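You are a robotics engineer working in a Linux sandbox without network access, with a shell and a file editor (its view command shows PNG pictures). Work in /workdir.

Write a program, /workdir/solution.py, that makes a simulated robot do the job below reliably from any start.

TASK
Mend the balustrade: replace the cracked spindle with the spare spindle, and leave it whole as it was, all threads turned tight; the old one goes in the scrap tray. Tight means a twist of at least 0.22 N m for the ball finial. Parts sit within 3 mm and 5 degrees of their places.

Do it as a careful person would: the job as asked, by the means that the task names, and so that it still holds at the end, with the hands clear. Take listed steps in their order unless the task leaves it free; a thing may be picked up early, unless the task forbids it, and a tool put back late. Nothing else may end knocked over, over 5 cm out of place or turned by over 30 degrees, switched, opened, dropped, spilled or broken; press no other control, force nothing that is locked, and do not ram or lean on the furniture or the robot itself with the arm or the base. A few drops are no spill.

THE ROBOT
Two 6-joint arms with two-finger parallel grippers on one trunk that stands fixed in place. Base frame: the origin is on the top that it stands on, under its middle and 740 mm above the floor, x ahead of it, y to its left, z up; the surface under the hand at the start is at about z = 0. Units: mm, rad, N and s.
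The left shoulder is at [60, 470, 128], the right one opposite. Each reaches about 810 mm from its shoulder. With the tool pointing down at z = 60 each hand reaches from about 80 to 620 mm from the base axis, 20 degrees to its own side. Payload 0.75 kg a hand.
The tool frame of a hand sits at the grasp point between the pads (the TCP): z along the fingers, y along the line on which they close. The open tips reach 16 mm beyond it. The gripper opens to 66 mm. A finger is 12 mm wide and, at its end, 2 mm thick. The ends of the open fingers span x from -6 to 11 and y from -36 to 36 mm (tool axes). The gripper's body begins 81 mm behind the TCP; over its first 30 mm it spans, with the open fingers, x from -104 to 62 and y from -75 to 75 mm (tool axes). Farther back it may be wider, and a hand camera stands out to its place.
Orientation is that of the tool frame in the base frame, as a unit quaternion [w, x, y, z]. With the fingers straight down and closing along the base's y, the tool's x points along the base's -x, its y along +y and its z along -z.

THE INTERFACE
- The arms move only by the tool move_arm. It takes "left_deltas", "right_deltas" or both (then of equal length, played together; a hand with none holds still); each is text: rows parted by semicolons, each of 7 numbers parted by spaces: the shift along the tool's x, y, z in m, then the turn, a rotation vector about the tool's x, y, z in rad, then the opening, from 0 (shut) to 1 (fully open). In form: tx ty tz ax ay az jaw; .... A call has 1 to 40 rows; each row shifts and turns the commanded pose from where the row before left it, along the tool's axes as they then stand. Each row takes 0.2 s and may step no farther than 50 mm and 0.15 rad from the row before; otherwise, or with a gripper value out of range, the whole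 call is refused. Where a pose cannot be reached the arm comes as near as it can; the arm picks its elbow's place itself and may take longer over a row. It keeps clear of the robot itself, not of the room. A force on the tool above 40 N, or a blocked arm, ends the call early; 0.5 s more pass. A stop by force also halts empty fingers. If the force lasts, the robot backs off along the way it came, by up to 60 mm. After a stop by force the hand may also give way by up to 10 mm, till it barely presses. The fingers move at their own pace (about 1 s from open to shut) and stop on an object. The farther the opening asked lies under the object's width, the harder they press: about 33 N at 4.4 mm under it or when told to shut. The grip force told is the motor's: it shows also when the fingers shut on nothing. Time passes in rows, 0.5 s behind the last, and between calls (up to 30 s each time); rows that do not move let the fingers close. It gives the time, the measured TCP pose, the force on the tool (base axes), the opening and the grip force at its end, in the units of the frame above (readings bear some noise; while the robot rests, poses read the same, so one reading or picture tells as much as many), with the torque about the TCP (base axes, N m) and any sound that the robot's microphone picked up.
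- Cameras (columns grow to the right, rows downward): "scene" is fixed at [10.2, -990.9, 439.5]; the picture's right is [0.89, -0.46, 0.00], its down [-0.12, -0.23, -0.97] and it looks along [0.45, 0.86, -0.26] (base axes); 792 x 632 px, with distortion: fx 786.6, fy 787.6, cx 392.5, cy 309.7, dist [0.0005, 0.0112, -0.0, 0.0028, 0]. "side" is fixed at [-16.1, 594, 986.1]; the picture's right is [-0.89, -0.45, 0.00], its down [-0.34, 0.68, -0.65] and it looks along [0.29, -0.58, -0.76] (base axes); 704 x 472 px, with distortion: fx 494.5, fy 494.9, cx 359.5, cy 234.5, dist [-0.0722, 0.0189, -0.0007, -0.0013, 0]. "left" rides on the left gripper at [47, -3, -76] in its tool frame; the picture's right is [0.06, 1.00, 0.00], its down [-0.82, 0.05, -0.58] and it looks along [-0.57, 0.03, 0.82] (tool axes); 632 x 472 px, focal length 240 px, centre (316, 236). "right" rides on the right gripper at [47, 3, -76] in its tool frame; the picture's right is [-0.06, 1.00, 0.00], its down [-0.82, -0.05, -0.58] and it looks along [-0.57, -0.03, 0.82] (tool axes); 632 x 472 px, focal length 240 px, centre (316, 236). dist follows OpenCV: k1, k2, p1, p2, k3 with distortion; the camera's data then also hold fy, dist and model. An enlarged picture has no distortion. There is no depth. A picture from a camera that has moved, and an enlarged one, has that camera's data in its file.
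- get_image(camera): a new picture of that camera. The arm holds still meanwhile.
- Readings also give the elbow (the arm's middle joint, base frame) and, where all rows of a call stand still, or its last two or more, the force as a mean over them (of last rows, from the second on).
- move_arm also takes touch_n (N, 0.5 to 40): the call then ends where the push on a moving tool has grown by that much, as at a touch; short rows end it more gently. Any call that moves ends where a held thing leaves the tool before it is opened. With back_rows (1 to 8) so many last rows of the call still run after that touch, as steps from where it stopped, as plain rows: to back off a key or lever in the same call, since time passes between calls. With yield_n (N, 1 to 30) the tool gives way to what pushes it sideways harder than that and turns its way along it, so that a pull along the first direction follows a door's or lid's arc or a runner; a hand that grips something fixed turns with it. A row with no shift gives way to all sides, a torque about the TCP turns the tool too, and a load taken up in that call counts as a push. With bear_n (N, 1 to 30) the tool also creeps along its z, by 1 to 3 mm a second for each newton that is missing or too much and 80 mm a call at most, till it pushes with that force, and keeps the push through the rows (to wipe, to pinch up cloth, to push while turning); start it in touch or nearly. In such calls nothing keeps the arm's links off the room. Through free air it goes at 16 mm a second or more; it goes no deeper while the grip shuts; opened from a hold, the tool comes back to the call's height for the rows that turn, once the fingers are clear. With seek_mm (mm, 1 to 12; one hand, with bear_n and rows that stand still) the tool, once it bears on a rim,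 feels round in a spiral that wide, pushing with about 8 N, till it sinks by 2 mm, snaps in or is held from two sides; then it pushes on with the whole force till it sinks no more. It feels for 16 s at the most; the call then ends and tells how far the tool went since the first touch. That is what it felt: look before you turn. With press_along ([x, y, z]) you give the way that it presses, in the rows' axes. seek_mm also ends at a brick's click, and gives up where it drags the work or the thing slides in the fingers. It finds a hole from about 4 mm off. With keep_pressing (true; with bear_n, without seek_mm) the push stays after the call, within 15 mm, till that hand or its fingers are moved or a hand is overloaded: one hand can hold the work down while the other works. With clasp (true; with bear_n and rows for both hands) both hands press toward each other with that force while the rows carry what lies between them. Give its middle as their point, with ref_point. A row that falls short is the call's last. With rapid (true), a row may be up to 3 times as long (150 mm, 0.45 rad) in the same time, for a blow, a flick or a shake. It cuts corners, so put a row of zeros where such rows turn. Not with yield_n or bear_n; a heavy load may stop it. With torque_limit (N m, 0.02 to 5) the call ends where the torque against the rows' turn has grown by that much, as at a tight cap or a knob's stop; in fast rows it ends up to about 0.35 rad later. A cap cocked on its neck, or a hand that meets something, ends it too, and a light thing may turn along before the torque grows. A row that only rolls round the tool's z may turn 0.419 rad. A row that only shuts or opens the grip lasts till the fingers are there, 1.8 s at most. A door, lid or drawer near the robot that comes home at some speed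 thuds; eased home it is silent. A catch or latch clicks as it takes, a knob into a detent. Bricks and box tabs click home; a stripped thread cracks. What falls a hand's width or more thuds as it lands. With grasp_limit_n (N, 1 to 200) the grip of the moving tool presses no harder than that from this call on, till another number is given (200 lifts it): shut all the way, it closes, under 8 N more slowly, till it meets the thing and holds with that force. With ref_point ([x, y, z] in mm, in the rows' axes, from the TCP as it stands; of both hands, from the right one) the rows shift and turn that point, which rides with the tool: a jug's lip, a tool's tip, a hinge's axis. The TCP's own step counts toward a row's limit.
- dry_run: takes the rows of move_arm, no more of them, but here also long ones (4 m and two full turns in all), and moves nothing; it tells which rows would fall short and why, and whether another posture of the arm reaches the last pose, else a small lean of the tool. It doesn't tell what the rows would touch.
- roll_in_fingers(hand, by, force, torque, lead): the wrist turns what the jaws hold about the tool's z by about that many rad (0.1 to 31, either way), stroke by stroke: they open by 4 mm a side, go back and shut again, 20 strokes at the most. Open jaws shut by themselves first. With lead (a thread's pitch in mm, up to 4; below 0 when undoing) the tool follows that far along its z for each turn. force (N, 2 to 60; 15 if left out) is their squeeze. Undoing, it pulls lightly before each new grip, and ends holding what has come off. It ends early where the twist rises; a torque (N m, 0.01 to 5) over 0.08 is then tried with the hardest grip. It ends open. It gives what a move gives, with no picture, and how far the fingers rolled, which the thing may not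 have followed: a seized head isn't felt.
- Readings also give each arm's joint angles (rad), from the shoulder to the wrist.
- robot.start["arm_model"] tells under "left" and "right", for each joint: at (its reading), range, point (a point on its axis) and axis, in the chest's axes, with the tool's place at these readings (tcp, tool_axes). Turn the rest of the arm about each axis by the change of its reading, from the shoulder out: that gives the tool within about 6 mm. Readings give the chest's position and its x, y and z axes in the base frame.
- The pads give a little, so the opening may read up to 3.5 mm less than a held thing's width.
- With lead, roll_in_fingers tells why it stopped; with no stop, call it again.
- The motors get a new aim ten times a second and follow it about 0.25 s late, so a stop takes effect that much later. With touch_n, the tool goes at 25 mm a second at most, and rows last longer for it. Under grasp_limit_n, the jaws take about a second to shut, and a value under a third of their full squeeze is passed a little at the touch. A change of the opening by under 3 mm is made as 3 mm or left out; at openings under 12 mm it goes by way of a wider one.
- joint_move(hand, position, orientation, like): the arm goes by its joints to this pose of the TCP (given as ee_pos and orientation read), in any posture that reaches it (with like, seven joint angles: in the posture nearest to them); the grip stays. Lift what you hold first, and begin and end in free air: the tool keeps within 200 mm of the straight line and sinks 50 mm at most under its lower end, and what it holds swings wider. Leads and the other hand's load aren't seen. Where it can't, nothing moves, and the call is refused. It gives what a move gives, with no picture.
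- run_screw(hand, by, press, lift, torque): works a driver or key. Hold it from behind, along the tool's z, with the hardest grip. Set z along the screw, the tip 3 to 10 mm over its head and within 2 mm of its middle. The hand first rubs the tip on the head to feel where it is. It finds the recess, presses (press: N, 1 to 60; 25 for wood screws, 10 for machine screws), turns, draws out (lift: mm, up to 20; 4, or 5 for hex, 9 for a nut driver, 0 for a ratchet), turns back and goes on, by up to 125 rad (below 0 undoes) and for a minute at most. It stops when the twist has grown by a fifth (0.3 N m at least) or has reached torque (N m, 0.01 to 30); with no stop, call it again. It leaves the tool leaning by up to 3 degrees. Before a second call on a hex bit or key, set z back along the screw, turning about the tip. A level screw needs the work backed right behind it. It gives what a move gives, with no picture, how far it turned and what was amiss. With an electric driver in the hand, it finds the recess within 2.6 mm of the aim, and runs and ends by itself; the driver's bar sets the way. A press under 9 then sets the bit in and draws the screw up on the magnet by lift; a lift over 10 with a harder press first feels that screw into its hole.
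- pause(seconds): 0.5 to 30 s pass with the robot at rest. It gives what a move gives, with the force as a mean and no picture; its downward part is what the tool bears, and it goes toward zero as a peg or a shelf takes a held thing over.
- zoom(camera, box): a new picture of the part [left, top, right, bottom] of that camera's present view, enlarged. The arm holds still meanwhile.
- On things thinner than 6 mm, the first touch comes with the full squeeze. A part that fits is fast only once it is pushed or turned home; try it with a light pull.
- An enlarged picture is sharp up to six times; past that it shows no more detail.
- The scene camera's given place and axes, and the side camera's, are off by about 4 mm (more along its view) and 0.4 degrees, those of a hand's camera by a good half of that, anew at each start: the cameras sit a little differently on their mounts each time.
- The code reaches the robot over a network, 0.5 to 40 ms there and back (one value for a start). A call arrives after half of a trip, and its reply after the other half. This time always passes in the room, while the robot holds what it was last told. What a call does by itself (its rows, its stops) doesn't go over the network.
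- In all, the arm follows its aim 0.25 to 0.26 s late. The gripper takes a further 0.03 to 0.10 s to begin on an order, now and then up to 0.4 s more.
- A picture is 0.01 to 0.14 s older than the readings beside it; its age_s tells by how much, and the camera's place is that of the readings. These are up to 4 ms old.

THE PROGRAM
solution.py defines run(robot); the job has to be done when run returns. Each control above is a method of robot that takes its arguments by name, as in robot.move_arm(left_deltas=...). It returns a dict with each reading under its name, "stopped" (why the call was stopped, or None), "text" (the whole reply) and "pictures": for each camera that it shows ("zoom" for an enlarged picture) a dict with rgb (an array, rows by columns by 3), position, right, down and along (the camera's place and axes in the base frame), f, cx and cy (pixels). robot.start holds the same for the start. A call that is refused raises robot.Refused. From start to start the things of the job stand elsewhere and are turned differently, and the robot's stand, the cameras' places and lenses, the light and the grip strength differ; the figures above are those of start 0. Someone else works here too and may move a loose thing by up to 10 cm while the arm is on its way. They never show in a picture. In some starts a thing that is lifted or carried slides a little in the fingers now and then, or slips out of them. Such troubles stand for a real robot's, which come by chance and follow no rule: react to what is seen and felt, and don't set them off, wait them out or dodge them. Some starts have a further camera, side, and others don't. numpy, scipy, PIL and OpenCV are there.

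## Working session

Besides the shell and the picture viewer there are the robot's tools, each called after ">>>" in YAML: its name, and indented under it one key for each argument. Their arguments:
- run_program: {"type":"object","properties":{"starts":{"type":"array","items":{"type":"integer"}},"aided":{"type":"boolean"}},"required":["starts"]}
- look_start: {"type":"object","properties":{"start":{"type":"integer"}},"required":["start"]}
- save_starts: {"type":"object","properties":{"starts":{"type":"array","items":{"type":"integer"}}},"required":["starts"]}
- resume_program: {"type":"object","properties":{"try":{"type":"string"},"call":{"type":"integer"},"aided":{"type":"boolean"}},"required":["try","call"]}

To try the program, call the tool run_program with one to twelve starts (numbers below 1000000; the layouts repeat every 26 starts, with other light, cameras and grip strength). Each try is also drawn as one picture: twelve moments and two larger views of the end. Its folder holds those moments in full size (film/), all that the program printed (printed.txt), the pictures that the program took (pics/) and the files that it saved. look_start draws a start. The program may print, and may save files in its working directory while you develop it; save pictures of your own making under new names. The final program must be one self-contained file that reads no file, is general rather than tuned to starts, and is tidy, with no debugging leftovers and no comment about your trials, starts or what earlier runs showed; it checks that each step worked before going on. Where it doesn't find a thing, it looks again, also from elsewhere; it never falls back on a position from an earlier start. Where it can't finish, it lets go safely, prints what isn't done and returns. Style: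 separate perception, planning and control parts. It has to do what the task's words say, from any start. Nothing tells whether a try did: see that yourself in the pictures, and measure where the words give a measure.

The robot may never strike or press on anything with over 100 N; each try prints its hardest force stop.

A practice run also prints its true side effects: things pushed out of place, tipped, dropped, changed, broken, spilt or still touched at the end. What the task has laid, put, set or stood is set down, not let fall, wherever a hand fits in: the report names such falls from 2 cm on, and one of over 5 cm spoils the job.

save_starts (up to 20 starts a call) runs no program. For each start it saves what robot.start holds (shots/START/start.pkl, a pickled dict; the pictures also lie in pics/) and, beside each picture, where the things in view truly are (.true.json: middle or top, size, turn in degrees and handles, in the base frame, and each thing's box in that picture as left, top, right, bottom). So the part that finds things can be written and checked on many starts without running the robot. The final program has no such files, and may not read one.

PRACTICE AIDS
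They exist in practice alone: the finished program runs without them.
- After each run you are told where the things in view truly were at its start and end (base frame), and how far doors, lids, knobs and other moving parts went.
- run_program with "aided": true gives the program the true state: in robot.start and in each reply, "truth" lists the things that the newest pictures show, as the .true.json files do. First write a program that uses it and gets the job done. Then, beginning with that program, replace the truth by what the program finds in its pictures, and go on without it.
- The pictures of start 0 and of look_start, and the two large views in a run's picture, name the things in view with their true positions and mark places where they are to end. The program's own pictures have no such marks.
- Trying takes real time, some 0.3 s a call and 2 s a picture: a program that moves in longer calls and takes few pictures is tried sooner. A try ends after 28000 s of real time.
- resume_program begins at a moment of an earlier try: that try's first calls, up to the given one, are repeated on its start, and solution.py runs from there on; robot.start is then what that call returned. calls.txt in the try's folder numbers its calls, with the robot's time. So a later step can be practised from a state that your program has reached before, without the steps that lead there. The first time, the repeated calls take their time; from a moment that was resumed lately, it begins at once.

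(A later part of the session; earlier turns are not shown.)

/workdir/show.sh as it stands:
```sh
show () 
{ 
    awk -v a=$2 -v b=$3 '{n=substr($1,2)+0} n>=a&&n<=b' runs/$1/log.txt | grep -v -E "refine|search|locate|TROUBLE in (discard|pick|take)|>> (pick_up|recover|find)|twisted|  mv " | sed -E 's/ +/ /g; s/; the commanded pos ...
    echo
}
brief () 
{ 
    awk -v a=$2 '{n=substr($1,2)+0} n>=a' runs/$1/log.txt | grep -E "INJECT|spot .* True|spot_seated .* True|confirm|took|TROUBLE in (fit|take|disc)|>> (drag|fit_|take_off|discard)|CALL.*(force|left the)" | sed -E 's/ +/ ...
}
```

>>> run_program:
  starts: [1616,1705,1411,1520,1938,1631]
  aided: true

```text
start 1616: the program ran to its end; ended at 1270 s after 710 calls; force stops 0; side effects: none; picture: runs/019_start1616/film.png
truly, at the start (base frame, mm): spindle middle [285.0, 37.0, 71.0], turned -90.0 degrees; spindle middle [285.0, -21.0, 71.0], turned -90.0 degrees; spare spindle middle [374.0, -324.0, 75.0], turned -103.0 degrees; spindle middle [285.0, -137.0, 71.0], turned -90.0 degrees; top rail middle [285.0, -50.0, 130.0], turned -90.0 degrees; ball finial middle [285.0, 95.0, 159.0], turned -90.0 degrees; ball finial middle [285.0, -195.0, 159.0], turned -90.0 degrees; cracked spindle middle [285.0, -79.0, 71.0], turned -90.0 degrees; gallery scrap top [285.0, 295.0, 4.0], turned -90.0 degrees; drilled block middle [374.0, -324.0, 13.0], turned -103.0 degrees; scrap tray middle [285.0, 295.0, 18.0], turned -90.0 degrees
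truly, at the end (base frame, mm): spindle middle [285.0, 37.0, 71.0], turned -90.0 degrees; spindle middle [285.0, -21.0, 71.0], turned -90.0 degrees; spare spindle middle [285.0, -79.0, 71.0], turned -41.0 degrees; spindle middle [285.0, -137.0, 71.0], turned -90.0 degrees; top rail middle [285.0, -50.0, 130.0], turned -90.0 degrees; ball finial middle [285.0, 95.0, 159.0], turned -28.0 degrees; ball finial middle [285.0, -195.0, 159.0], turned 120.0 degrees; cracked spindle middle [287.0, 301.0, 14.0], turned -4.0 degrees; gallery scrap top [289.0, 295.0, 4.0], turned -91.0 degrees; scrap tray middle [289.0, 295.0, 18.0], turned -91.0 degrees; drilled block middle [374.0, -324.0, 13.0], turned -103.0 degrees

start 1705: the program ran to its end; ended at 1316 s after 712 calls; force stops 0; side effects: none; picture: runs/019_start1705/film.png
truly, at the start (base frame, mm): spindle middle [235.0, -13.0, 71.0], turned -90.0 degrees; spindle middle [235.0, -71.0, 71.0], turned -90.0 degrees; spare spindle middle [308.0, -361.0, 75.0], turned -80.0 degrees; spindle middle [235.0, -187.0, 71.0], turned -90.0 degrees; top rail middle [235.0, -100.0, 130.0], turned -90.0 degrees; ball finial middle [235.0, 45.0, 159.0], turned -90.0 degrees; ball finial middle [235.0, -245.0, 159.0], turned -90.0 degrees; cracked spindle middle [235.0, -129.0, 71.0], turned -90.0 degrees; gallery scrap top [235.0, 245.0, 4.0], turned -90.0 degrees; drilled block middle [308.0, -361.0, 13.0], turned -80.0 degrees; scrap tray middle [235.0, 245.0, 18.0], turned -90.0 degrees; leaflet middle [588.0, -470.0, 133.0], turned -82.0 degrees
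truly, at the end (base frame, mm): spindle middle [235.0, -13.0, 71.0], turned -90.0 degrees; spindle middle [235.0, -71.0, 71.0], turned -90.0 degrees; spare spindle middle [236.0, -129.0, 71.0], turned -14.0 degrees; spindle middle [235.0, -187.0, 71.0], turned -90.0 degrees; top rail middle [351.0, -111.0, 8.0], turned -99.0 degrees; ball finial middle [235.0, 45.0, 159.0], turned 124.0 degrees; ball finial middle [235.0, -245.0, 159.0], turned 87.0 degrees; cracked spindle middle [235.0, 250.0, 14.0], turned -2.0 degrees; gallery scrap top [235.0, 245.0, 4.0], turned -90.0 degrees; drilled block middle [307.0, -362.0, 13.0], turned -80.0 degrees; scrap tray middle [235.0, 245.0, 18.0], turned -90.0 degrees; leaflet middle [588.0, -470.0, 133.0], turned -82.0 degrees
Not done: put the rail back, as the fingers did not close on the rail.

start 1411: the program ran to its end; ended at 1848 s after 974 calls; force stops 0; side effects: none; picture: runs/019_start1411/film.png
truly, at the start (base frame, mm): spindle middle [285.0, -13.0, 71.0], turned -90.0 degrees; spindle middle [285.0, -71.0, 71.0], turned -90.0 degrees; spare spindle middle [285.0, -386.0, 75.0], turned -116.0 degrees; spindle middle [285.0, -187.0, 71.0], turned -90.0 degrees; top rail middle [285.0, -100.0, 130.0], turned -90.0 degrees; ball finial middle [285.0, 45.0, 159.0], turned -90.0 degrees; ball finial middle [285.0, -245.0, 159.0], turned -90.0 degrees; cracked spindle middle [285.0, -129.0, 71.0], turned -90.0 degrees; gallery scrap top [285.0, 245.0, 4.0], turned -90.0 degrees; drilled block middle [285.0, -386.0, 13.0], turned -116.0 degrees; leaflet middle [531.0, -394.0, 133.0], turned -83.0 degrees; scrap tray middle [285.0, 245.0, 18.0], turned -90.0 degrees
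truly, at the end (base frame, mm): spindle middle [285.0, -13.0, 71.0], turned -90.0 degrees; spindle middle [285.0, -71.0, 71.0], turned -90.0 degrees; spare spindle middle [285.0, -129.0, 71.0], turned 53.0 degrees; spindle middle [285.0, -187.0, 71.0], turned -90.0 degrees; top rail middle [285.0, -100.0, 130.0], turned -90.0 degrees; ball finial middle [285.0, 45.0, 160.0], turned 95.0 degrees; ball finial middle [285.0, -245.0, 160.0], turned -177.0 degrees; cracked spindle middle [285.0, 252.0, 14.0], turned -3.0 degrees; gallery scrap top [285.0, 245.0, 4.0], turned -90.0 degrees; drilled block middle [285.0, -386.0, 13.0], turned -116.0 degrees; scrap tray middle [285.0, 245.0, 18.0], turned -90.0 degrees; leaflet middle [531.0, -394.0, 133.0], turned -83.0 degrees

start 1520: the program ran to its end; ended at 1339 s after 818 calls; force stops 0; side effects: none; picture: runs/019_start1520/film.png
truly, at the start (base frame, mm): spindle middle [285.0, 37.0, 71.0], turned -90.0 degrees; spindle middle [285.0, -21.0, 71.0], turned -90.0 degrees; spare spindle middle [278.0, -359.0, 75.0], turned -57.0 degrees; spindle middle [285.0, -137.0, 71.0], turned -90.0 degrees; top rail middle [285.0, -50.0, 130.0], turned -90.0 degrees; ball finial middle [285.0, 95.0, 159.0], turned -90.0 degrees; ball finial middle [285.0, -195.0, 159.0], turned -90.0 degrees; cracked spindle middle [285.0, -79.0, 71.0], turned -90.0 degrees; gallery scrap top [285.0, 295.0, 4.0], turned -90.0 degrees; drilled block middle [278.0, -359.0, 13.0], turned -57.0 degrees; scrap tray middle [285.0, 295.0, 18.0], turned -90.0 degrees
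truly, at the end (base frame, mm): spindle middle [285.0, 37.0, 71.0], turned -90.0 degrees; spindle middle [285.0, -21.0, 71.0], turned -90.0 degrees; spare spindle middle [286.0, -79.0, 71.0], turned 15.0 degrees; spindle middle [285.0, -137.0, 71.0], turned -90.0 degrees; top rail middle [285.0, -50.0, 130.0], turned -90.0 degrees; ball finial middle [285.0, 95.0, 160.0], turned 98.0 degrees; ball finial middle [285.0, -195.0, 160.0], turned 142.0 degrees; cracked spindle middle [285.0, 301.0, 14.0], turned -3.0 degrees; gallery scrap top [285.0, 295.0, 4.0], turned -90.0 degrees; drilled block middle [278.0, -359.0, 13.0], turned -57.0 degrees; scrap tray middle [285.0, 295.0, 18.0], turned -90.0 degrees

start 1938: the program ran to its end; ended at 3363 s after 1766 calls; force stops 0; side effects: none; picture: runs/019_start1938/film.png
truly, at the start (base frame, mm): spindle middle [285.0, 37.0, 71.0], turned -90.0 degrees; spindle middle [285.0, -21.0, 71.0], turned -90.0 degrees; spare spindle middle [218.0, -281.0, 75.0], turned -104.0 degrees; spindle middle [285.0, -137.0, 71.0], turned -90.0 degrees; top rail middle [285.0, -50.0, 130.0], turned -90.0 degrees; ball finial middle [285.0, 95.0, 159.0], turned -90.0 degrees; ball finial middle [285.0, -195.0, 159.0], turned -90.0 degrees; cracked spindle middle [285.0, -79.0, 71.0], turned -90.0 degrees; gallery scrap top [285.0, 295.0, 4.0], turned -90.0 degrees; drilled block middle [218.0, -281.0, 13.0], turned -104.0 degrees; scrap tray middle [285.0, 295.0, 18.0], turned -90.0 degrees
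truly, at the end (base frame, mm): spindle middle [285.0, 37.0, 71.0], turned -90.0 degrees; spindle middle [285.0, -21.0, 71.0], turned -90.0 degrees; spare spindle middle [285.0, -79.0, 71.0], turned -64.0 degrees; spindle middle [285.0, -137.0, 71.0], turned -90.0 degrees; top rail middle [285.0, -50.0, 130.0], turned -90.0 degrees; ball finial middle [285.0, 95.0, 160.0], turned 179.0 degrees; ball finial middle [553.0, -667.0, 17.0], turned -46.0 degrees; cracked spindle middle [282.0, 299.0, 14.0], turned -3.0 degrees; gallery scrap top [285.0, 295.0, 4.0], turned -90.0 degrees; drilled block middle [218.0, -281.0, 13.0], turned -104.0 degrees; scrap tray middle [285.0, 295.0, 18.0], turned -90.0 degrees
Not done: screw a finial on tight, as the finial was not found.

start 1631: the program ran to its end; ended at 2054 s after 1334 calls; force stops 0; side effects: none; picture: runs/019_start1631/film.png
truly, at the start (base frame, mm): spindle middle [285.0, 37.0, 71.0], turned -90.0 degrees; spindle middle [285.0, -21.0, 71.0], turned -90.0 degrees; spare spindle middle [189.0, -319.0, 75.0], turned -111.0 degrees; spindle middle [285.0, -137.0, 71.0], turned -90.0 degrees; top rail middle [285.0, -50.0, 130.0], turned -90.0 degrees; ball finial middle [285.0, 95.0, 159.0], turned -90.0 degrees; ball finial middle [285.0, -195.0, 159.0], turned -90.0 degrees; cracked spindle middle [285.0, -79.0, 71.0], turned -90.0 degrees; gallery scrap top [285.0, 295.0, 4.0], turned -90.0 degrees; scrap tray middle [285.0, 295.0, 18.0], turned -90.0 degrees; drilled block middle [189.0, -319.0, 13.0], turned -111.0 degrees; leaflet middle [529.0, -449.0, 133.0], turned -82.0 degrees
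truly, at the end (base frame, mm): spindle middle [285.0, 37.0, 71.0], turned -90.0 degrees; spindle middle [285.0, -21.0, 71.0], turned -90.0 degrees; spare spindle middle [285.0, -79.0, 71.0], turned -74.0 degrees; spindle middle [285.0, -137.0, 71.0], turned -75.0 degrees; top rail middle [286.0, 8.0, 130.0], turned -90.0 degrees; ball finial middle [285.0, 95.0, 159.0], turned -32.0 degrees; ball finial middle [285.0, -195.0, 159.0], turned 124.0 degrees; cracked spindle middle [283.0, 303.0, 14.0], turned -2.0 degrees; gallery scrap top [285.0, 295.0, 4.0], turned -90.0 degrees; drilled block middle [188.0, -320.0, 13.0], turned -111.0 degrees; scrap tray middle [285.0, 295.0, 18.0], turned -90.0 degrees; leaflet middle [529.0, -449.0, 133.0], turned -82.0 degrees
Not done: put the rail back, as the rail did not go home.
```

```bash
cd /workdir && . ./show.sh; brief() { awk -v a=$2 '{n=substr($1,2)+0} n>=a' runs/$1/log.txt | grep -E "INJECT|spot .* True|spot_seated .* True|confirm|took|TROUBLE in (fit|take|disc)|>> (drag|fit_|take_off|discard)|CALL.*(force|left the)" | sed -E 's/ +/ /g; s/CALL move_arm \{[^}]*\}//' | cut -c1-165 | head -$3; }; declare -f brief >> show.sh; brief 019_start1631 230 48
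```

```text
[242] >> take_off rail
[254] took rail gap 31.2 grip [-0.6 -0.3 17.8] rv[-127.2 127.4 -0.1] [1. 1. 0.9 0.9 0.6 0.8]
[263] INJECT drop ('rail', 'take_off', 'half') [-82.8 -34.6 191.1] face 77.8 tilt 0.4
[265] TROUBLE in take_off the rail slipped out of the fingers
[267] >> take_off rail
[270] spot rail True [-82.4 -34.3 0.3] rv[ -0. 0. -12.2] tilt 0 mid [-82.4 -34.3 8.3] top rail [-82. -34. 8.] yaw -102.0 tilt 0
[270] >> drag rail
[280] TROUBLE in take_off the rail could not be taken as it lay
[282] >> take_off rail
[288] spot rail True [-137.6 -19.9 0.1] rv[ -0. 0. -21.7] tilt 0 mid [-137.6 -19.9 8.1] top rail [-138. -20. 8.] yaw -112.0 tilt 0
[292] confirm rail True [-137.9 -19.9 0.2] rv[ -0. 0. -21.8] tilt 0 mid [-137.9 -19.9 8.2] top rail [-138. -20. 8.] yaw -112.0 tilt 0
[298] took rail gap 31.2 grip [-0.1 -1.7 20. ] rv[-127.3 126.9 0.6] [0.8 1.1 0.7 0.8 0.7 0.7]
[326] >> discard
[341] took cracked spindle gap 17.0 grip [23.9 -2.4 92.3] rv[ -92.4 -138.2 12.3] [1.1 0.9 1. 0.8 0.9 0.6]
[354] spot tray True [ -0.4 345.5 0. ] rv[ 0. 0. -0.1] tilt 0 mid [ -0.4 345.5 16.5] scrap tray [ 0. 345. 18.] yaw -90.0 tilt 0
[370] spot tray True [ -0.5 345.3 0. ] rv[ 0. 0. -0.1] tilt 0 mid [ -0.5 345.3 16.5] scrap tray [ 0. 345. 18.] yaw -90.0 tilt 0
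[373] spot cracked spindle True [ -1.4 303.9 11.7] rv[-91.2 -0.6 0.6] tilt 91 mid [ -2.1 352.8 10.7] cracked spindle [ -2. 353. 14.] yaw -2.0 tilt 91
[373] >> fit_spare
[377] spot block with the spare True [ -96.3 -268.5 0. ] rv[ 0. 0. -21.3] tilt 0 mid [ -96.3 -268.5 68.5] spare spindle [ -96. -269. 75.] yaw -111.0 tilt 0
[381] confirm block with the spare True [ -96. -268.4 0. ] rv[ 0. 0. -21.] tilt 0 mid [ -96. -268.4 68.5] spare spindle [ -96. -269. 75.] yaw -111.0 tilt 0
[387] took spare spindle gap 17.0 grip [-0.2 -0.1 94.5] rv[-104.7 146.4 -0.3] [1. 0.9 1.1 0.8 0.6 0.9]
[421] spot_seated spare spindle True [ 0.1 -28.6 22.8] rv[0. 0. 0.] tilt 0 mid [ 0.1 -28.6 71.8] spare spindle [ 0. -29. 71.] yaw -74.0 tilt 0
[421] >> fit_rail
[424] spot rail True [-147.3 -77.8 0. ] rv[ 0. 0. -21.8] tilt 0 mid [-147.3 -77.8 8. ] top rail [-147. -78. 8.] yaw -112.0 tilt 0
[428] confirm rail True [-150.7 -83.4 0. ] rv[ 0. 0. -21.3] tilt 0 mid [-150.7 -83.4 8. ] top rail [-129. -29. 8.] yaw -111.0 tilt 0
[434] took rail gap 31.2 grip [-0.2 -0.6 19.2] rv[-127.1 127.4 0.2] [0.9 1. 1.1 0.6 0.6 0.9]
[469] spot_seated rail True [ -0. 0.9 127. ] rv[-1.4 0.1 0.5] tilt 1 mid [ -0. 1.1 135. ] top rail [ 0. 59. 133.] yaw -90.0 tilt 2
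[473] spot_seated rail True [ 0.5 1. 126.4] rv[-1.2 -0.8 0.4] tilt 1 mid [ 0.4 1.2 134.4] top rail [ 0. 59. 133.] yaw -90.0 tilt 2
[473] TROUBLE in fit_rail the rail did not go home
[475] >> fit_rail
[484] took rail gap 31.4 grip [-1.2 0.5 17. ] rv[-127. 127.4 -0.3] [0.8 0.9 1.2 0.7 0.6 0.7]
[521] spot_seated rail True [ 1.2 1.5 126.5] rv[-1.4 0.1 -0. ] tilt 1 mid [ 1.2 1.7 134.5] top rail [ 1. 60. 133.] yaw -90.0 tilt 2
[525] spot_seated rail True [ 1.3 1.4 126.5] rv[-1. -0. 0.] tilt 1 mid [ 1.3 1.6 134.5] top rail [ 1. 60. 133.] yaw -90.0 tilt 2
[525] TROUBLE in fit_rail the rail did not go home
[527] >> fit_rail
[536] took rail gap 31.2 grip [-1.4 0.9 19.1] rv[ 126.9 -127.6 0.1] [1. 0.9 1.3 0.7 0.8 0.6]
[573] spot_seated rail True [ 0.4 1.2 127.5] rv[-1.9 -0. -0.2] tilt 2 mid [ 0.4 1.5 135.5] top rail [ 1. 59. 133.] yaw -90.0 tilt 2
[576] spot_seated rail True [ 1. 1.2 126.6] rv[-1.1 -0.1 -0. ] tilt 1 mid [ 1. 1.4 134.6] top rail [ 1. 59. 133.] yaw -90.0 tilt 2
[576] TROUBLE in fit_rail the rail did not go home
[578] >> fit_rail
[588] took rail gap 31.2 grip [-1.4 0.5 18.5] rv[-126.9 127.5 -0. ] [0.8 1. 1.5 0.7 0.8 0.6]
[621] spot_seated rail True [ -0.1 0.8 127.3] rv[-1.8 0.3 0.1] tilt 2 mid [ -0. 1.1 135.3] top rail [ 0. 59. 133.] yaw -90.0 tilt 2
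[625] spot_seated rail True [ 0.7 0.9 126.5] rv[-1.3 -0.6 0.1] tilt 1 mid [ 0.6 1.1 134.5] top rail [ 0. 59. 133.] yaw -90.0 tilt 2
[625] TROUBLE in fit_rail the rail did not go home
[627] >> fit_rail
[636] took rail gap 31.2 grip [-0.2 0.3 21. ] rv[ 127.2 -127.1 0.2] [1. 0.9 1.6 0.6 1.3 0.6]
[673] spot_seated rail True [ 1. 0.6 126.7] rv[-1.4 -0. -0.2] tilt 1 mid [ 1. 0.8 134.7] top rail [ 1. 59. 133.] yaw -90.0 tilt 2
[676] spot_seated rail True [ 1.2 0.7 126.5] rv[-0.8 0.2 -0.1] tilt 1 mid [ 1.3 0.8 134.5] top rail [ 1. 59. 133.] yaw -90.0 tilt 2
```

```bash
cd /workdir && sleep 1; . ./show.sh; brief 019_start1705 400 22
```

```text
[408] spot_seated rail True [ 4.3 0.9 114.9] rv[-0.4 0.2 0.1] tilt 0 mid [ 4.3 1. 122.9] spindle [ 0. 29. 71.] yaw -90.0 tilt 0
[419] TROUBLE in fit_rail the fingers did not close on the rail
[421] >> fit_rail
[433] TROUBLE in fit_rail the fingers did not close on the rail
[435] >> fit_rail
[447] TROUBLE in fit_rail the fingers did not close on the rail
[449] >> fit_rail
[461] TROUBLE in fit_rail the fingers did not close on the rail
[464] >> fit_finial finial
[469] spot finial True [-156.6 -136.1 0. ] rv[0. 0. 0.] tilt 0 mid [-156.6 -136.1 21.7] ball finial [-157. -136. 22.] yaw -10.0 tilt 0
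[473] confirm finial True [-156.6 -136.9 0. ] rv[0. 0. 0.] tilt 0 mid [-156.6 -136.9 21.7] ball finial [-157. -136. 22.] yaw -10.0 tilt 0
[479] took finial gap 32.6 grip [ 0.2 -0.9 27.5] rv[-122.5 131.8 0.3] [0.8 1. 1.3 0.6 1.2 0.7]
[555] spot_seated finial True [ -0.5 -145. 138.8] rv[0. 0. 0.] tilt 0 mid [ -0.5 -145. 160.4] ball finial [ 0. -145. 160.] yaw 95.0 tilt 0
[587] >> fit_finial finial
[592] spot finial True [-136.5 250.6 0. ] rv[0. 0. 0.] tilt 0 mid [-136.5 250.6 21.7] ball finial [-136. 250. 22.] yaw -23.0 tilt 0
[596] confirm finial True [-136.4 250.8 0. ] rv[0. 0. 0.] tilt 0 mid [-136.4 250.8 21.7] ball finial [-136. 250. 22.] yaw -23.0 tilt 0
[602] took finial gap 31.0 grip [-1.3 0.3 26.8] rv[-120.6 -133.5 -0.1] [0.9 1. 1.1 1. 0.9 0.9]
[683] spot_seated finial True [ -0.2 144.9 138. ] rv[0. 0. 0.] tilt 0 mid [ -0.2 144.9 159.7] ball finial [ 0. 145. 160.] yaw 131.0 tilt 0
```

```bash
cd /workdir && . ./show.sh; brief 019_start1411 335 22 | cut -c1-150; echo; brief 019_start1520 335 26 | cut -c1-150; echo; grep -E "search dark" runs/019_start1938/log.txt | grep -E "\[ ?2[5-7][0-9]\.[0-9]* +-6" | head -3 | tr -s ' ' | cut -c1-150; grep -E "refine dark \[ ?2[4-9][0-9]\.[0-9]* +-6" runs/019_start1938/log.txt | head -4 | tr -s ' '| cut -c1-170
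```

```text
[338] spot block with the spare True [ 0.1 -285.8 0. ] rv[ 0. 0. -25.7] tilt 0 mid [ 0.1 -285.8 68.5] spare spindle [ 0. -286. 75.] yaw -116.0 tilt 0
[343] confirm block with the spare True [ 0.1 -285.3 0. ] rv[ 0. 0. -25.6] tilt 0 mid [ 0.1 -285.3 68.5] spare spindle [ 0. -286. 75.] yaw -116.0 tilt
[349] took spare spindle gap 16.8 grip [-0.3 0.1 94.7] rv[-71.7 164.9 -0.2] [1. 0.9 1.2 0.8 0.9 0.7]
[357] INJECT drop ('spare', 'fit_spare', 'half') [ 2.2 -141.7 286.7] face 58.9 tilt 0.5
[359] TROUBLE in fit_spare the spare spindle slipped out of the fingers
[361] >> fit_spare
[617] spot spare spindle True [186.1 91.7 11.7] rv[ -36.9 -108. 103.6] tilt 92 mid [156.2 52.9 9.7] spare spindle [156. 52. 10.] yaw -38.0 tilt 91
[627] confirm spare spindle True [185.4 91.2 11.2] rv[ -36.7 -106.1 104.5] tilt 91 mid [155.1 52.7 10.5] spare spindle [156. 52. 10.] yaw -38.0 tilt 9
[633] took spare spindle gap 17.4 grip [-76.5 -0.7 64.2] rv[93.2 93.9 49.6] [1.4 1. 1.5 1.4 0.8 0.6]
[667] spot_seated spare spindle True [ 0.2 -29.4 22.8] rv[0. 0. 0.] tilt 0 mid [ 0.2 -29.4 71.8] spare spindle [ 0. -29. 71.] yaw 53.0 tilt 0
[667] >> fit_rail
[670] spot rail True [-127.1 -7.9 0. ] rv[0. 0. 0.3] tilt 0 mid [-127.1 -7.9 8. ] top rail [-127. -8. 8.] yaw -90.0 tilt 0
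[673] confirm rail True [-127.8 -7.2 0. ] rv[0. 0. 0.4] tilt 0 mid [-127.8 -7.2 8. ] top rail [-127. -8. 8.] yaw -90.0 tilt 0
[679] took rail gap 31.2 grip [ 0.6 -0.9 19.4] rv[-127.1 127.2 0.2] [1.3 1.2 1.3 0.9 0.8 0.6]
[718] spot_seated rail True [ -0.1 0.4 121.2] rv[ 0. -0.6 0.2] tilt 1 mid [ -0.2 0.4 129.2] top rail [ 0. 0. 130.] yaw -90.0 tilt 0
[718] >> fit_finial finial
[723] spot finial True [ 12.3 -417. 0. ] rv[0. 0. 0.] tilt 0 mid [ 12.3 -417. 21.7] ball finial [ 12. -417. 22.] yaw -9.0 tilt 0
[727] confirm finial True [ 12.2 -416.9 0. ] rv[0. 0. 0.] tilt 0 mid [ 12.2 -416.9 21.7] ball finial [ 12. -417. 22.] yaw -9.0 tilt 0
[733] took finial gap 32.8 grip [ 1.6 0.1 28.2] rv[ -17.4 -178.8 0.4] [1.4 1. 1.5 0.6 0.8 0.6]
[817] spot_seated finial True [ -0.4 -144.9 138.2] rv[0. 0. 0.] tilt 0 mid [ -0.4 -144.9 159.8] ball finial [ 0. -145. 160.] yaw -174.0 tilt 0
[837] >> fit_finial finial
[843] spot finial True [133.7 232.3 0. ] rv[0. 0. 0.] tilt 0 mid [133.7 232.3 21.7] ball finial [134. 232. 22.] yaw -12.0 tilt 0

[335] took spare spindle gap 17.0 grip [ 0.4 0.3 95.1] rv[ -8. -179.7 0.5] [1.2 0.9 1.5 0.9 1.3 0.7]
[353] INJECT drop ('spare', 'fit_spare', 'above') [ 0.3 -31. 127.7] face 90.0 tilt 0.2
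[526] spot_seated spare spindle True [ 0.1 -28.6 23.3] rv[0. 0. 0.] tilt 0 mid [ 0.1 -28.6 72.3] spare spindle [ 1. -29. 71.] yaw 15.0 tilt 0
[526] >> fit_rail
[529] spot rail True [-126.5 -66.4 0. ] rv[ 0. 0. -0.] tilt 0 mid [-126.5 -66.4 8. ] top rail [-127. -67. 8.] yaw -90.0 tilt 0
[532] confirm rail True [-126.6 -66.1 0. ] rv[0. 0. 0.] tilt 0 mid [-126.6 -66.1 8. ] top rail [-127. -67. 8.] yaw -90.0 tilt 0
[538] took rail gap 31.2 grip [ 0.8 0.7 18.6] rv[ 127.3 -127.2 0.3] [0.6 1. 1.6 0.6 1.4 0.6]
[576] spot_seated rail True [ -0.2 -0.2 121.3] rv[-0. -0.1 -0. ] tilt 0 mid [ -0.2 -0.2 129.3] top rail [ 0. 0. 130.] yaw -90.0 tilt 0
[576] >> fit_finial finial
[581] spot finial True [ 151.6 -146.8 0. ] rv[0. 0. 0.] tilt 0 mid [ 151.6 -146.8 21.7] ball finial [ 152. -148. 22.] yaw -11.0 tilt 0
[585] confirm finial True [ 152.1 -147. 0. ] rv[0. 0. 0.] tilt 0 mid [ 152.1 -147. 21.7] ball finial [ 152. -148. 22.] yaw -11.0 tilt 0
[591] took finial gap 32.2 grip [-0.4 0.6 27.5] rv[-56.5 170.9 -0.3] [0.6 1. 1.8 0.6 1.3 0.6]
[672] spot_seated finial True [ -0.5 -144.9 138.3] rv[0. 0. 0.] tilt 0 mid [ -0.5 -144.9 160. ] ball finial [ 0. -145. 160.] yaw 145.0 tilt 0
[693] >> fit_finial finial
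[698] spot finial True [152.4 170.7 0. ] rv[0. 0. 0.] tilt 0 mid [152.4 170.7 21.7] ball finial [153. 171. 22.] yaw -12.0 tilt 0
[702] confirm finial True [152.2 170.7 0. ] rv[0. 0. 0.] tilt 0 mid [152.2 170.7 21.7] ball finial [153. 171. 22.] yaw -12.0 tilt 0
[708] took finial gap 31.0 grip [-2.7 -0.5 24.2] rv[ 66.5 166.6 0.5] [1. 1.1 1.1 0.6 0.8 0.7]
[790] spot_seated finial True [ -0.2 144.9 138.1] rv[0. 0. 0.] tilt 0 mid [ -0.2 144.9 159.8] ball finial [ 0. 145. 160.] yaw 101.0 tilt 0

[502] search dark ['0.49 [ 264.2 -596.6 0. ] 0', '0.24 [ 264.2 -616.4 0. ] 0', '0.22 [ 402.8 -385.4 0. ] 0']
[502] search dark ['0.44 [ 261.4 -595.6 13.1] -173', '0.42 [ 266.9 -637.2 13.1] 8', '0.39 [ 282.4 -599.3 13.1] 120']
[502] search dark ['0.40 [ 254.8 -575.8 35.1] -173', '0.40 [ 260.3 -617.4 35.1] 8', '0.36 [ 272.4 -581.7 35.1] 135']
[502] refine dark [ 265.4 -605. 0.8] rv[-0.1 0.9 -0. ] corr [ 1.2 -8.4 0.8] [-0.1 0.9 -0. ] n 7 share 0.30 | mid [ 265.7 -605. 22.5] ball finial [ 268. -617. 17.] yaw -46
[502] refine dark [ 268.9 -645.8 13.5] rv[-80.4 -4.2 5.3] corr [ 1.9 -8.6 0.4] [ 0.5 0.3 -1.3] n 11 share 0.48 | mid [ 266.6 -624.6 17.1] ball finial [ 268. -617. 17.] ya
[502] refine dark [ 263.6 -619.8 35.3] rv[-80.7 -5. 6. ] corr [ 3.3 -2.4 0.2] [ 0.2 0.1 -0.3] n 7 share 0.29 | mid [ 260.9 -598.5 38.7] ball finial [ 268. -617. 17.] yaw 
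[502] refine dark [ 288.4 -607. 13.7] rv[-47. -81.9 96.8] corr [ 6. -7.7 0.6] [-0.3 0.5 0.2] n 9 share 0.35 | mid [ 269.9 -617.7 17.3] ball finial [ 268. -617. 17.] yaw -
```

```bash
cd /workdir && awk '{n=substr($1,2)+0} n>361&&n<=617' runs/019_start1411/log.txt | grep -E "refine pale" | grep "spare spindle \[156" | tr -s ' ' | sed -E 's/corr.*\] n/n/; s/spare spindle.*//' | awk '{k=$1; c[k]++} c[k]<=2' | cut -c1-130 | head -24; awk '{n=substr($1,2)+0} n>361&&n<=617' runs/019_start1411/log.txt | grep -E "search pale" | grep -E "\[ ?1[2-9][0-9]\.[0-9]* +[0-9]+\.[0-9]* +10\.5" | tr -s ' ' | cut -c1-130 | head -8
```

```text
[364] refine pale [104.7 0.8 13.4] rv[-3.5 -0.6 -0. ] n 23 share 0.37 | mid [104.2 3.9 62.3] 
[364] refine pale [99. -8.4 12.8] rv[-1.4 -2. 0. ] n 20 share 0.31 | mid [97.3 -7.2 61.8] 
[368] refine pale [186.1 90.5 8.5] rv[ -36.3 -103.2 106.3] n 53 share 0.93 | mid [155.5 52.3 10. ] 
[368] refine pale [175.1 81. 25.8] rv[-34.4 -97.7 110.3] n 50 share 0.86 | mid [144.6 43.1 31.7] 
[371] refine pale [178.8 81.8 24.7] rv[-33.9 -97.7 110.9] n 54 share 0.89 | mid [148.7 43.6 30.8] 
[371] refine pale [185.2 90. 9.6] rv[ -36.1 -104.2 106. ] n 56 share 0.95 | mid [154.9 51.5 10.5] 
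[374] refine pale [186.2 90.6 8.7] rv[ -36.4 -103. 106.2] n 59 share 0.97 | mid [155.4 52.5 10.2] 
[374] refine pale [175.7 84.8 25. ] rv[-35.2 -96.7 109.8] n 50 share 0.81 | mid [144.5 47.5 31.1] 
[377] refine pale [175.6 79.3 26.4] rv[-34.6 -98.9 109.7] n 54 share 0.90 | mid [145.2 41.2 31.4] 
[377] refine pale [184.3 88.9 10.2] rv[ -36.6 -104.8 105.2] n 51 share 0.88 | mid [153.7 50.5 10.4] 
[385] refine pale [109.5 109.2 12.9] rv[-0.5 -0.2 -0. ] n 2 share 0.04 | mid [109.3 109.7 61.9] 
[385] refine pale [185.7 90. 10.5] rv[ -36.6 -106.3 104.7] n 54 share 0.96 | mid [155.6 51.4 9.8] 
[391] refine pale [112.3 -28.1 13.1] rv[0.1 0.5 0. ] n 6 share 0.14 | mid [112.8 -28.2 62.1] 
[391] refine pale [436.5 64.2 13. ] rv[-0.7 -0.5 -0. ] n 1 share 0.02 | mid [436.1 64.8 62. ] 
[400] refine pale [187.1 89.4 8.8] rv[ -37.1 -102.7 105.5] n 31 share 0.91 | mid [155.8 51.7 10.1] 
[400] refine pale [167.2 93. 29.4] rv[-39.5 -97.8 104.2] n 25 share 0.71 | mid [133.2 57.9 32.5] 
[411] refine pale [133. 124.9 12.9] rv[-0.4 0. -0. ] n 4 share 0.08 | mid [133. 125.3 61.9] 
[411] refine pale [229.4 -8.4 13.5] rv[ 0.2 1.4 -0. ] n 4 share 0.07 | mid [230.6 -8.6 62.5] 
[417] refine pale [157.8 -26.4 12.9] rv[-0.9 -0.4 0. ] n 5 share 0.10 | mid [157.4 -25.7 61.9] 
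[417] refine pale [156.7 -46.8 34.9] rv[-0.4 -0.6 -0. ] n 3 share 0.07 | mid [156.2 -46.4 83.9] 
[423] refine pale [184.4 89.9 11.6] rv[ -36.4 -107.4 104.5] n 51 share 0.86 | mid [154.7 51. 10.2] 
[423] refine pale [172.9 103.7 32.7] rv[ -36.6 -105.1 105.2] n 39 share 0.64 | mid [142.5 65.3 32.7] 
[445] refine pale [440.5 152.1 13.2] rv[ 0. 0.6 -0. ] n 1 share 0.02 | mid [441. 152.1 62.2] 
[481] refine pale [185.3 89.8 10.9] rv[ -36.8 -105.4 104.8] n 43 share 0.90 | mid [154.8 51.5 10.7] 
[368] search pale ['0.72 [186.1 93.1 10.5] 142', '0.63 [121.9 10.7 10.5] -38', '0.61 [176.9 83.8 10.5] 142']
[371] search pale ['0.72 [182.1 85. 10.5] 142', '0.64 [122.4 12.5 10.5] -38', '0.59 [192.5 100.6 10.5] 142']
[374] search pale ['0.71 [182.1 90.2 10.5] 142', '0.62 [122.4 12.5 10.5] -38', '0.53 [192.5 100.6 10.5] 142']
[377] search pale ['0.71 [182. 85.8 10.5] 142', '0.62 [122.3 8. 10.5] -38', '0.52 [168.8 72.6 10.5] 142']
[385] search pale ['0.53 [186. 94.4 10.5] 142', '0.43 [119.7 16.6 10.5] -38', '0.42 [172.8 81.2 10.5] 142']
[391] search pale ['0.34 [183.8 88.2 10.5] 142', '0.33 [119.3 8. 10.5] -45', '0.27 [106.1 -5.2 10.5] -45']
[400] search pale ['0.43 [184.2 92. 10.5] 142', '0.36 [113.1 18.5 10.5] -45', '0.35 [137.7 34.1 10.5] -38']
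[411] search pale ['0.57 [187.7 96.7 10.5] 142', '0.46 [128.1 19. 10.5] -38', '0.40 [174.5 83.5 10.5] 142']
```

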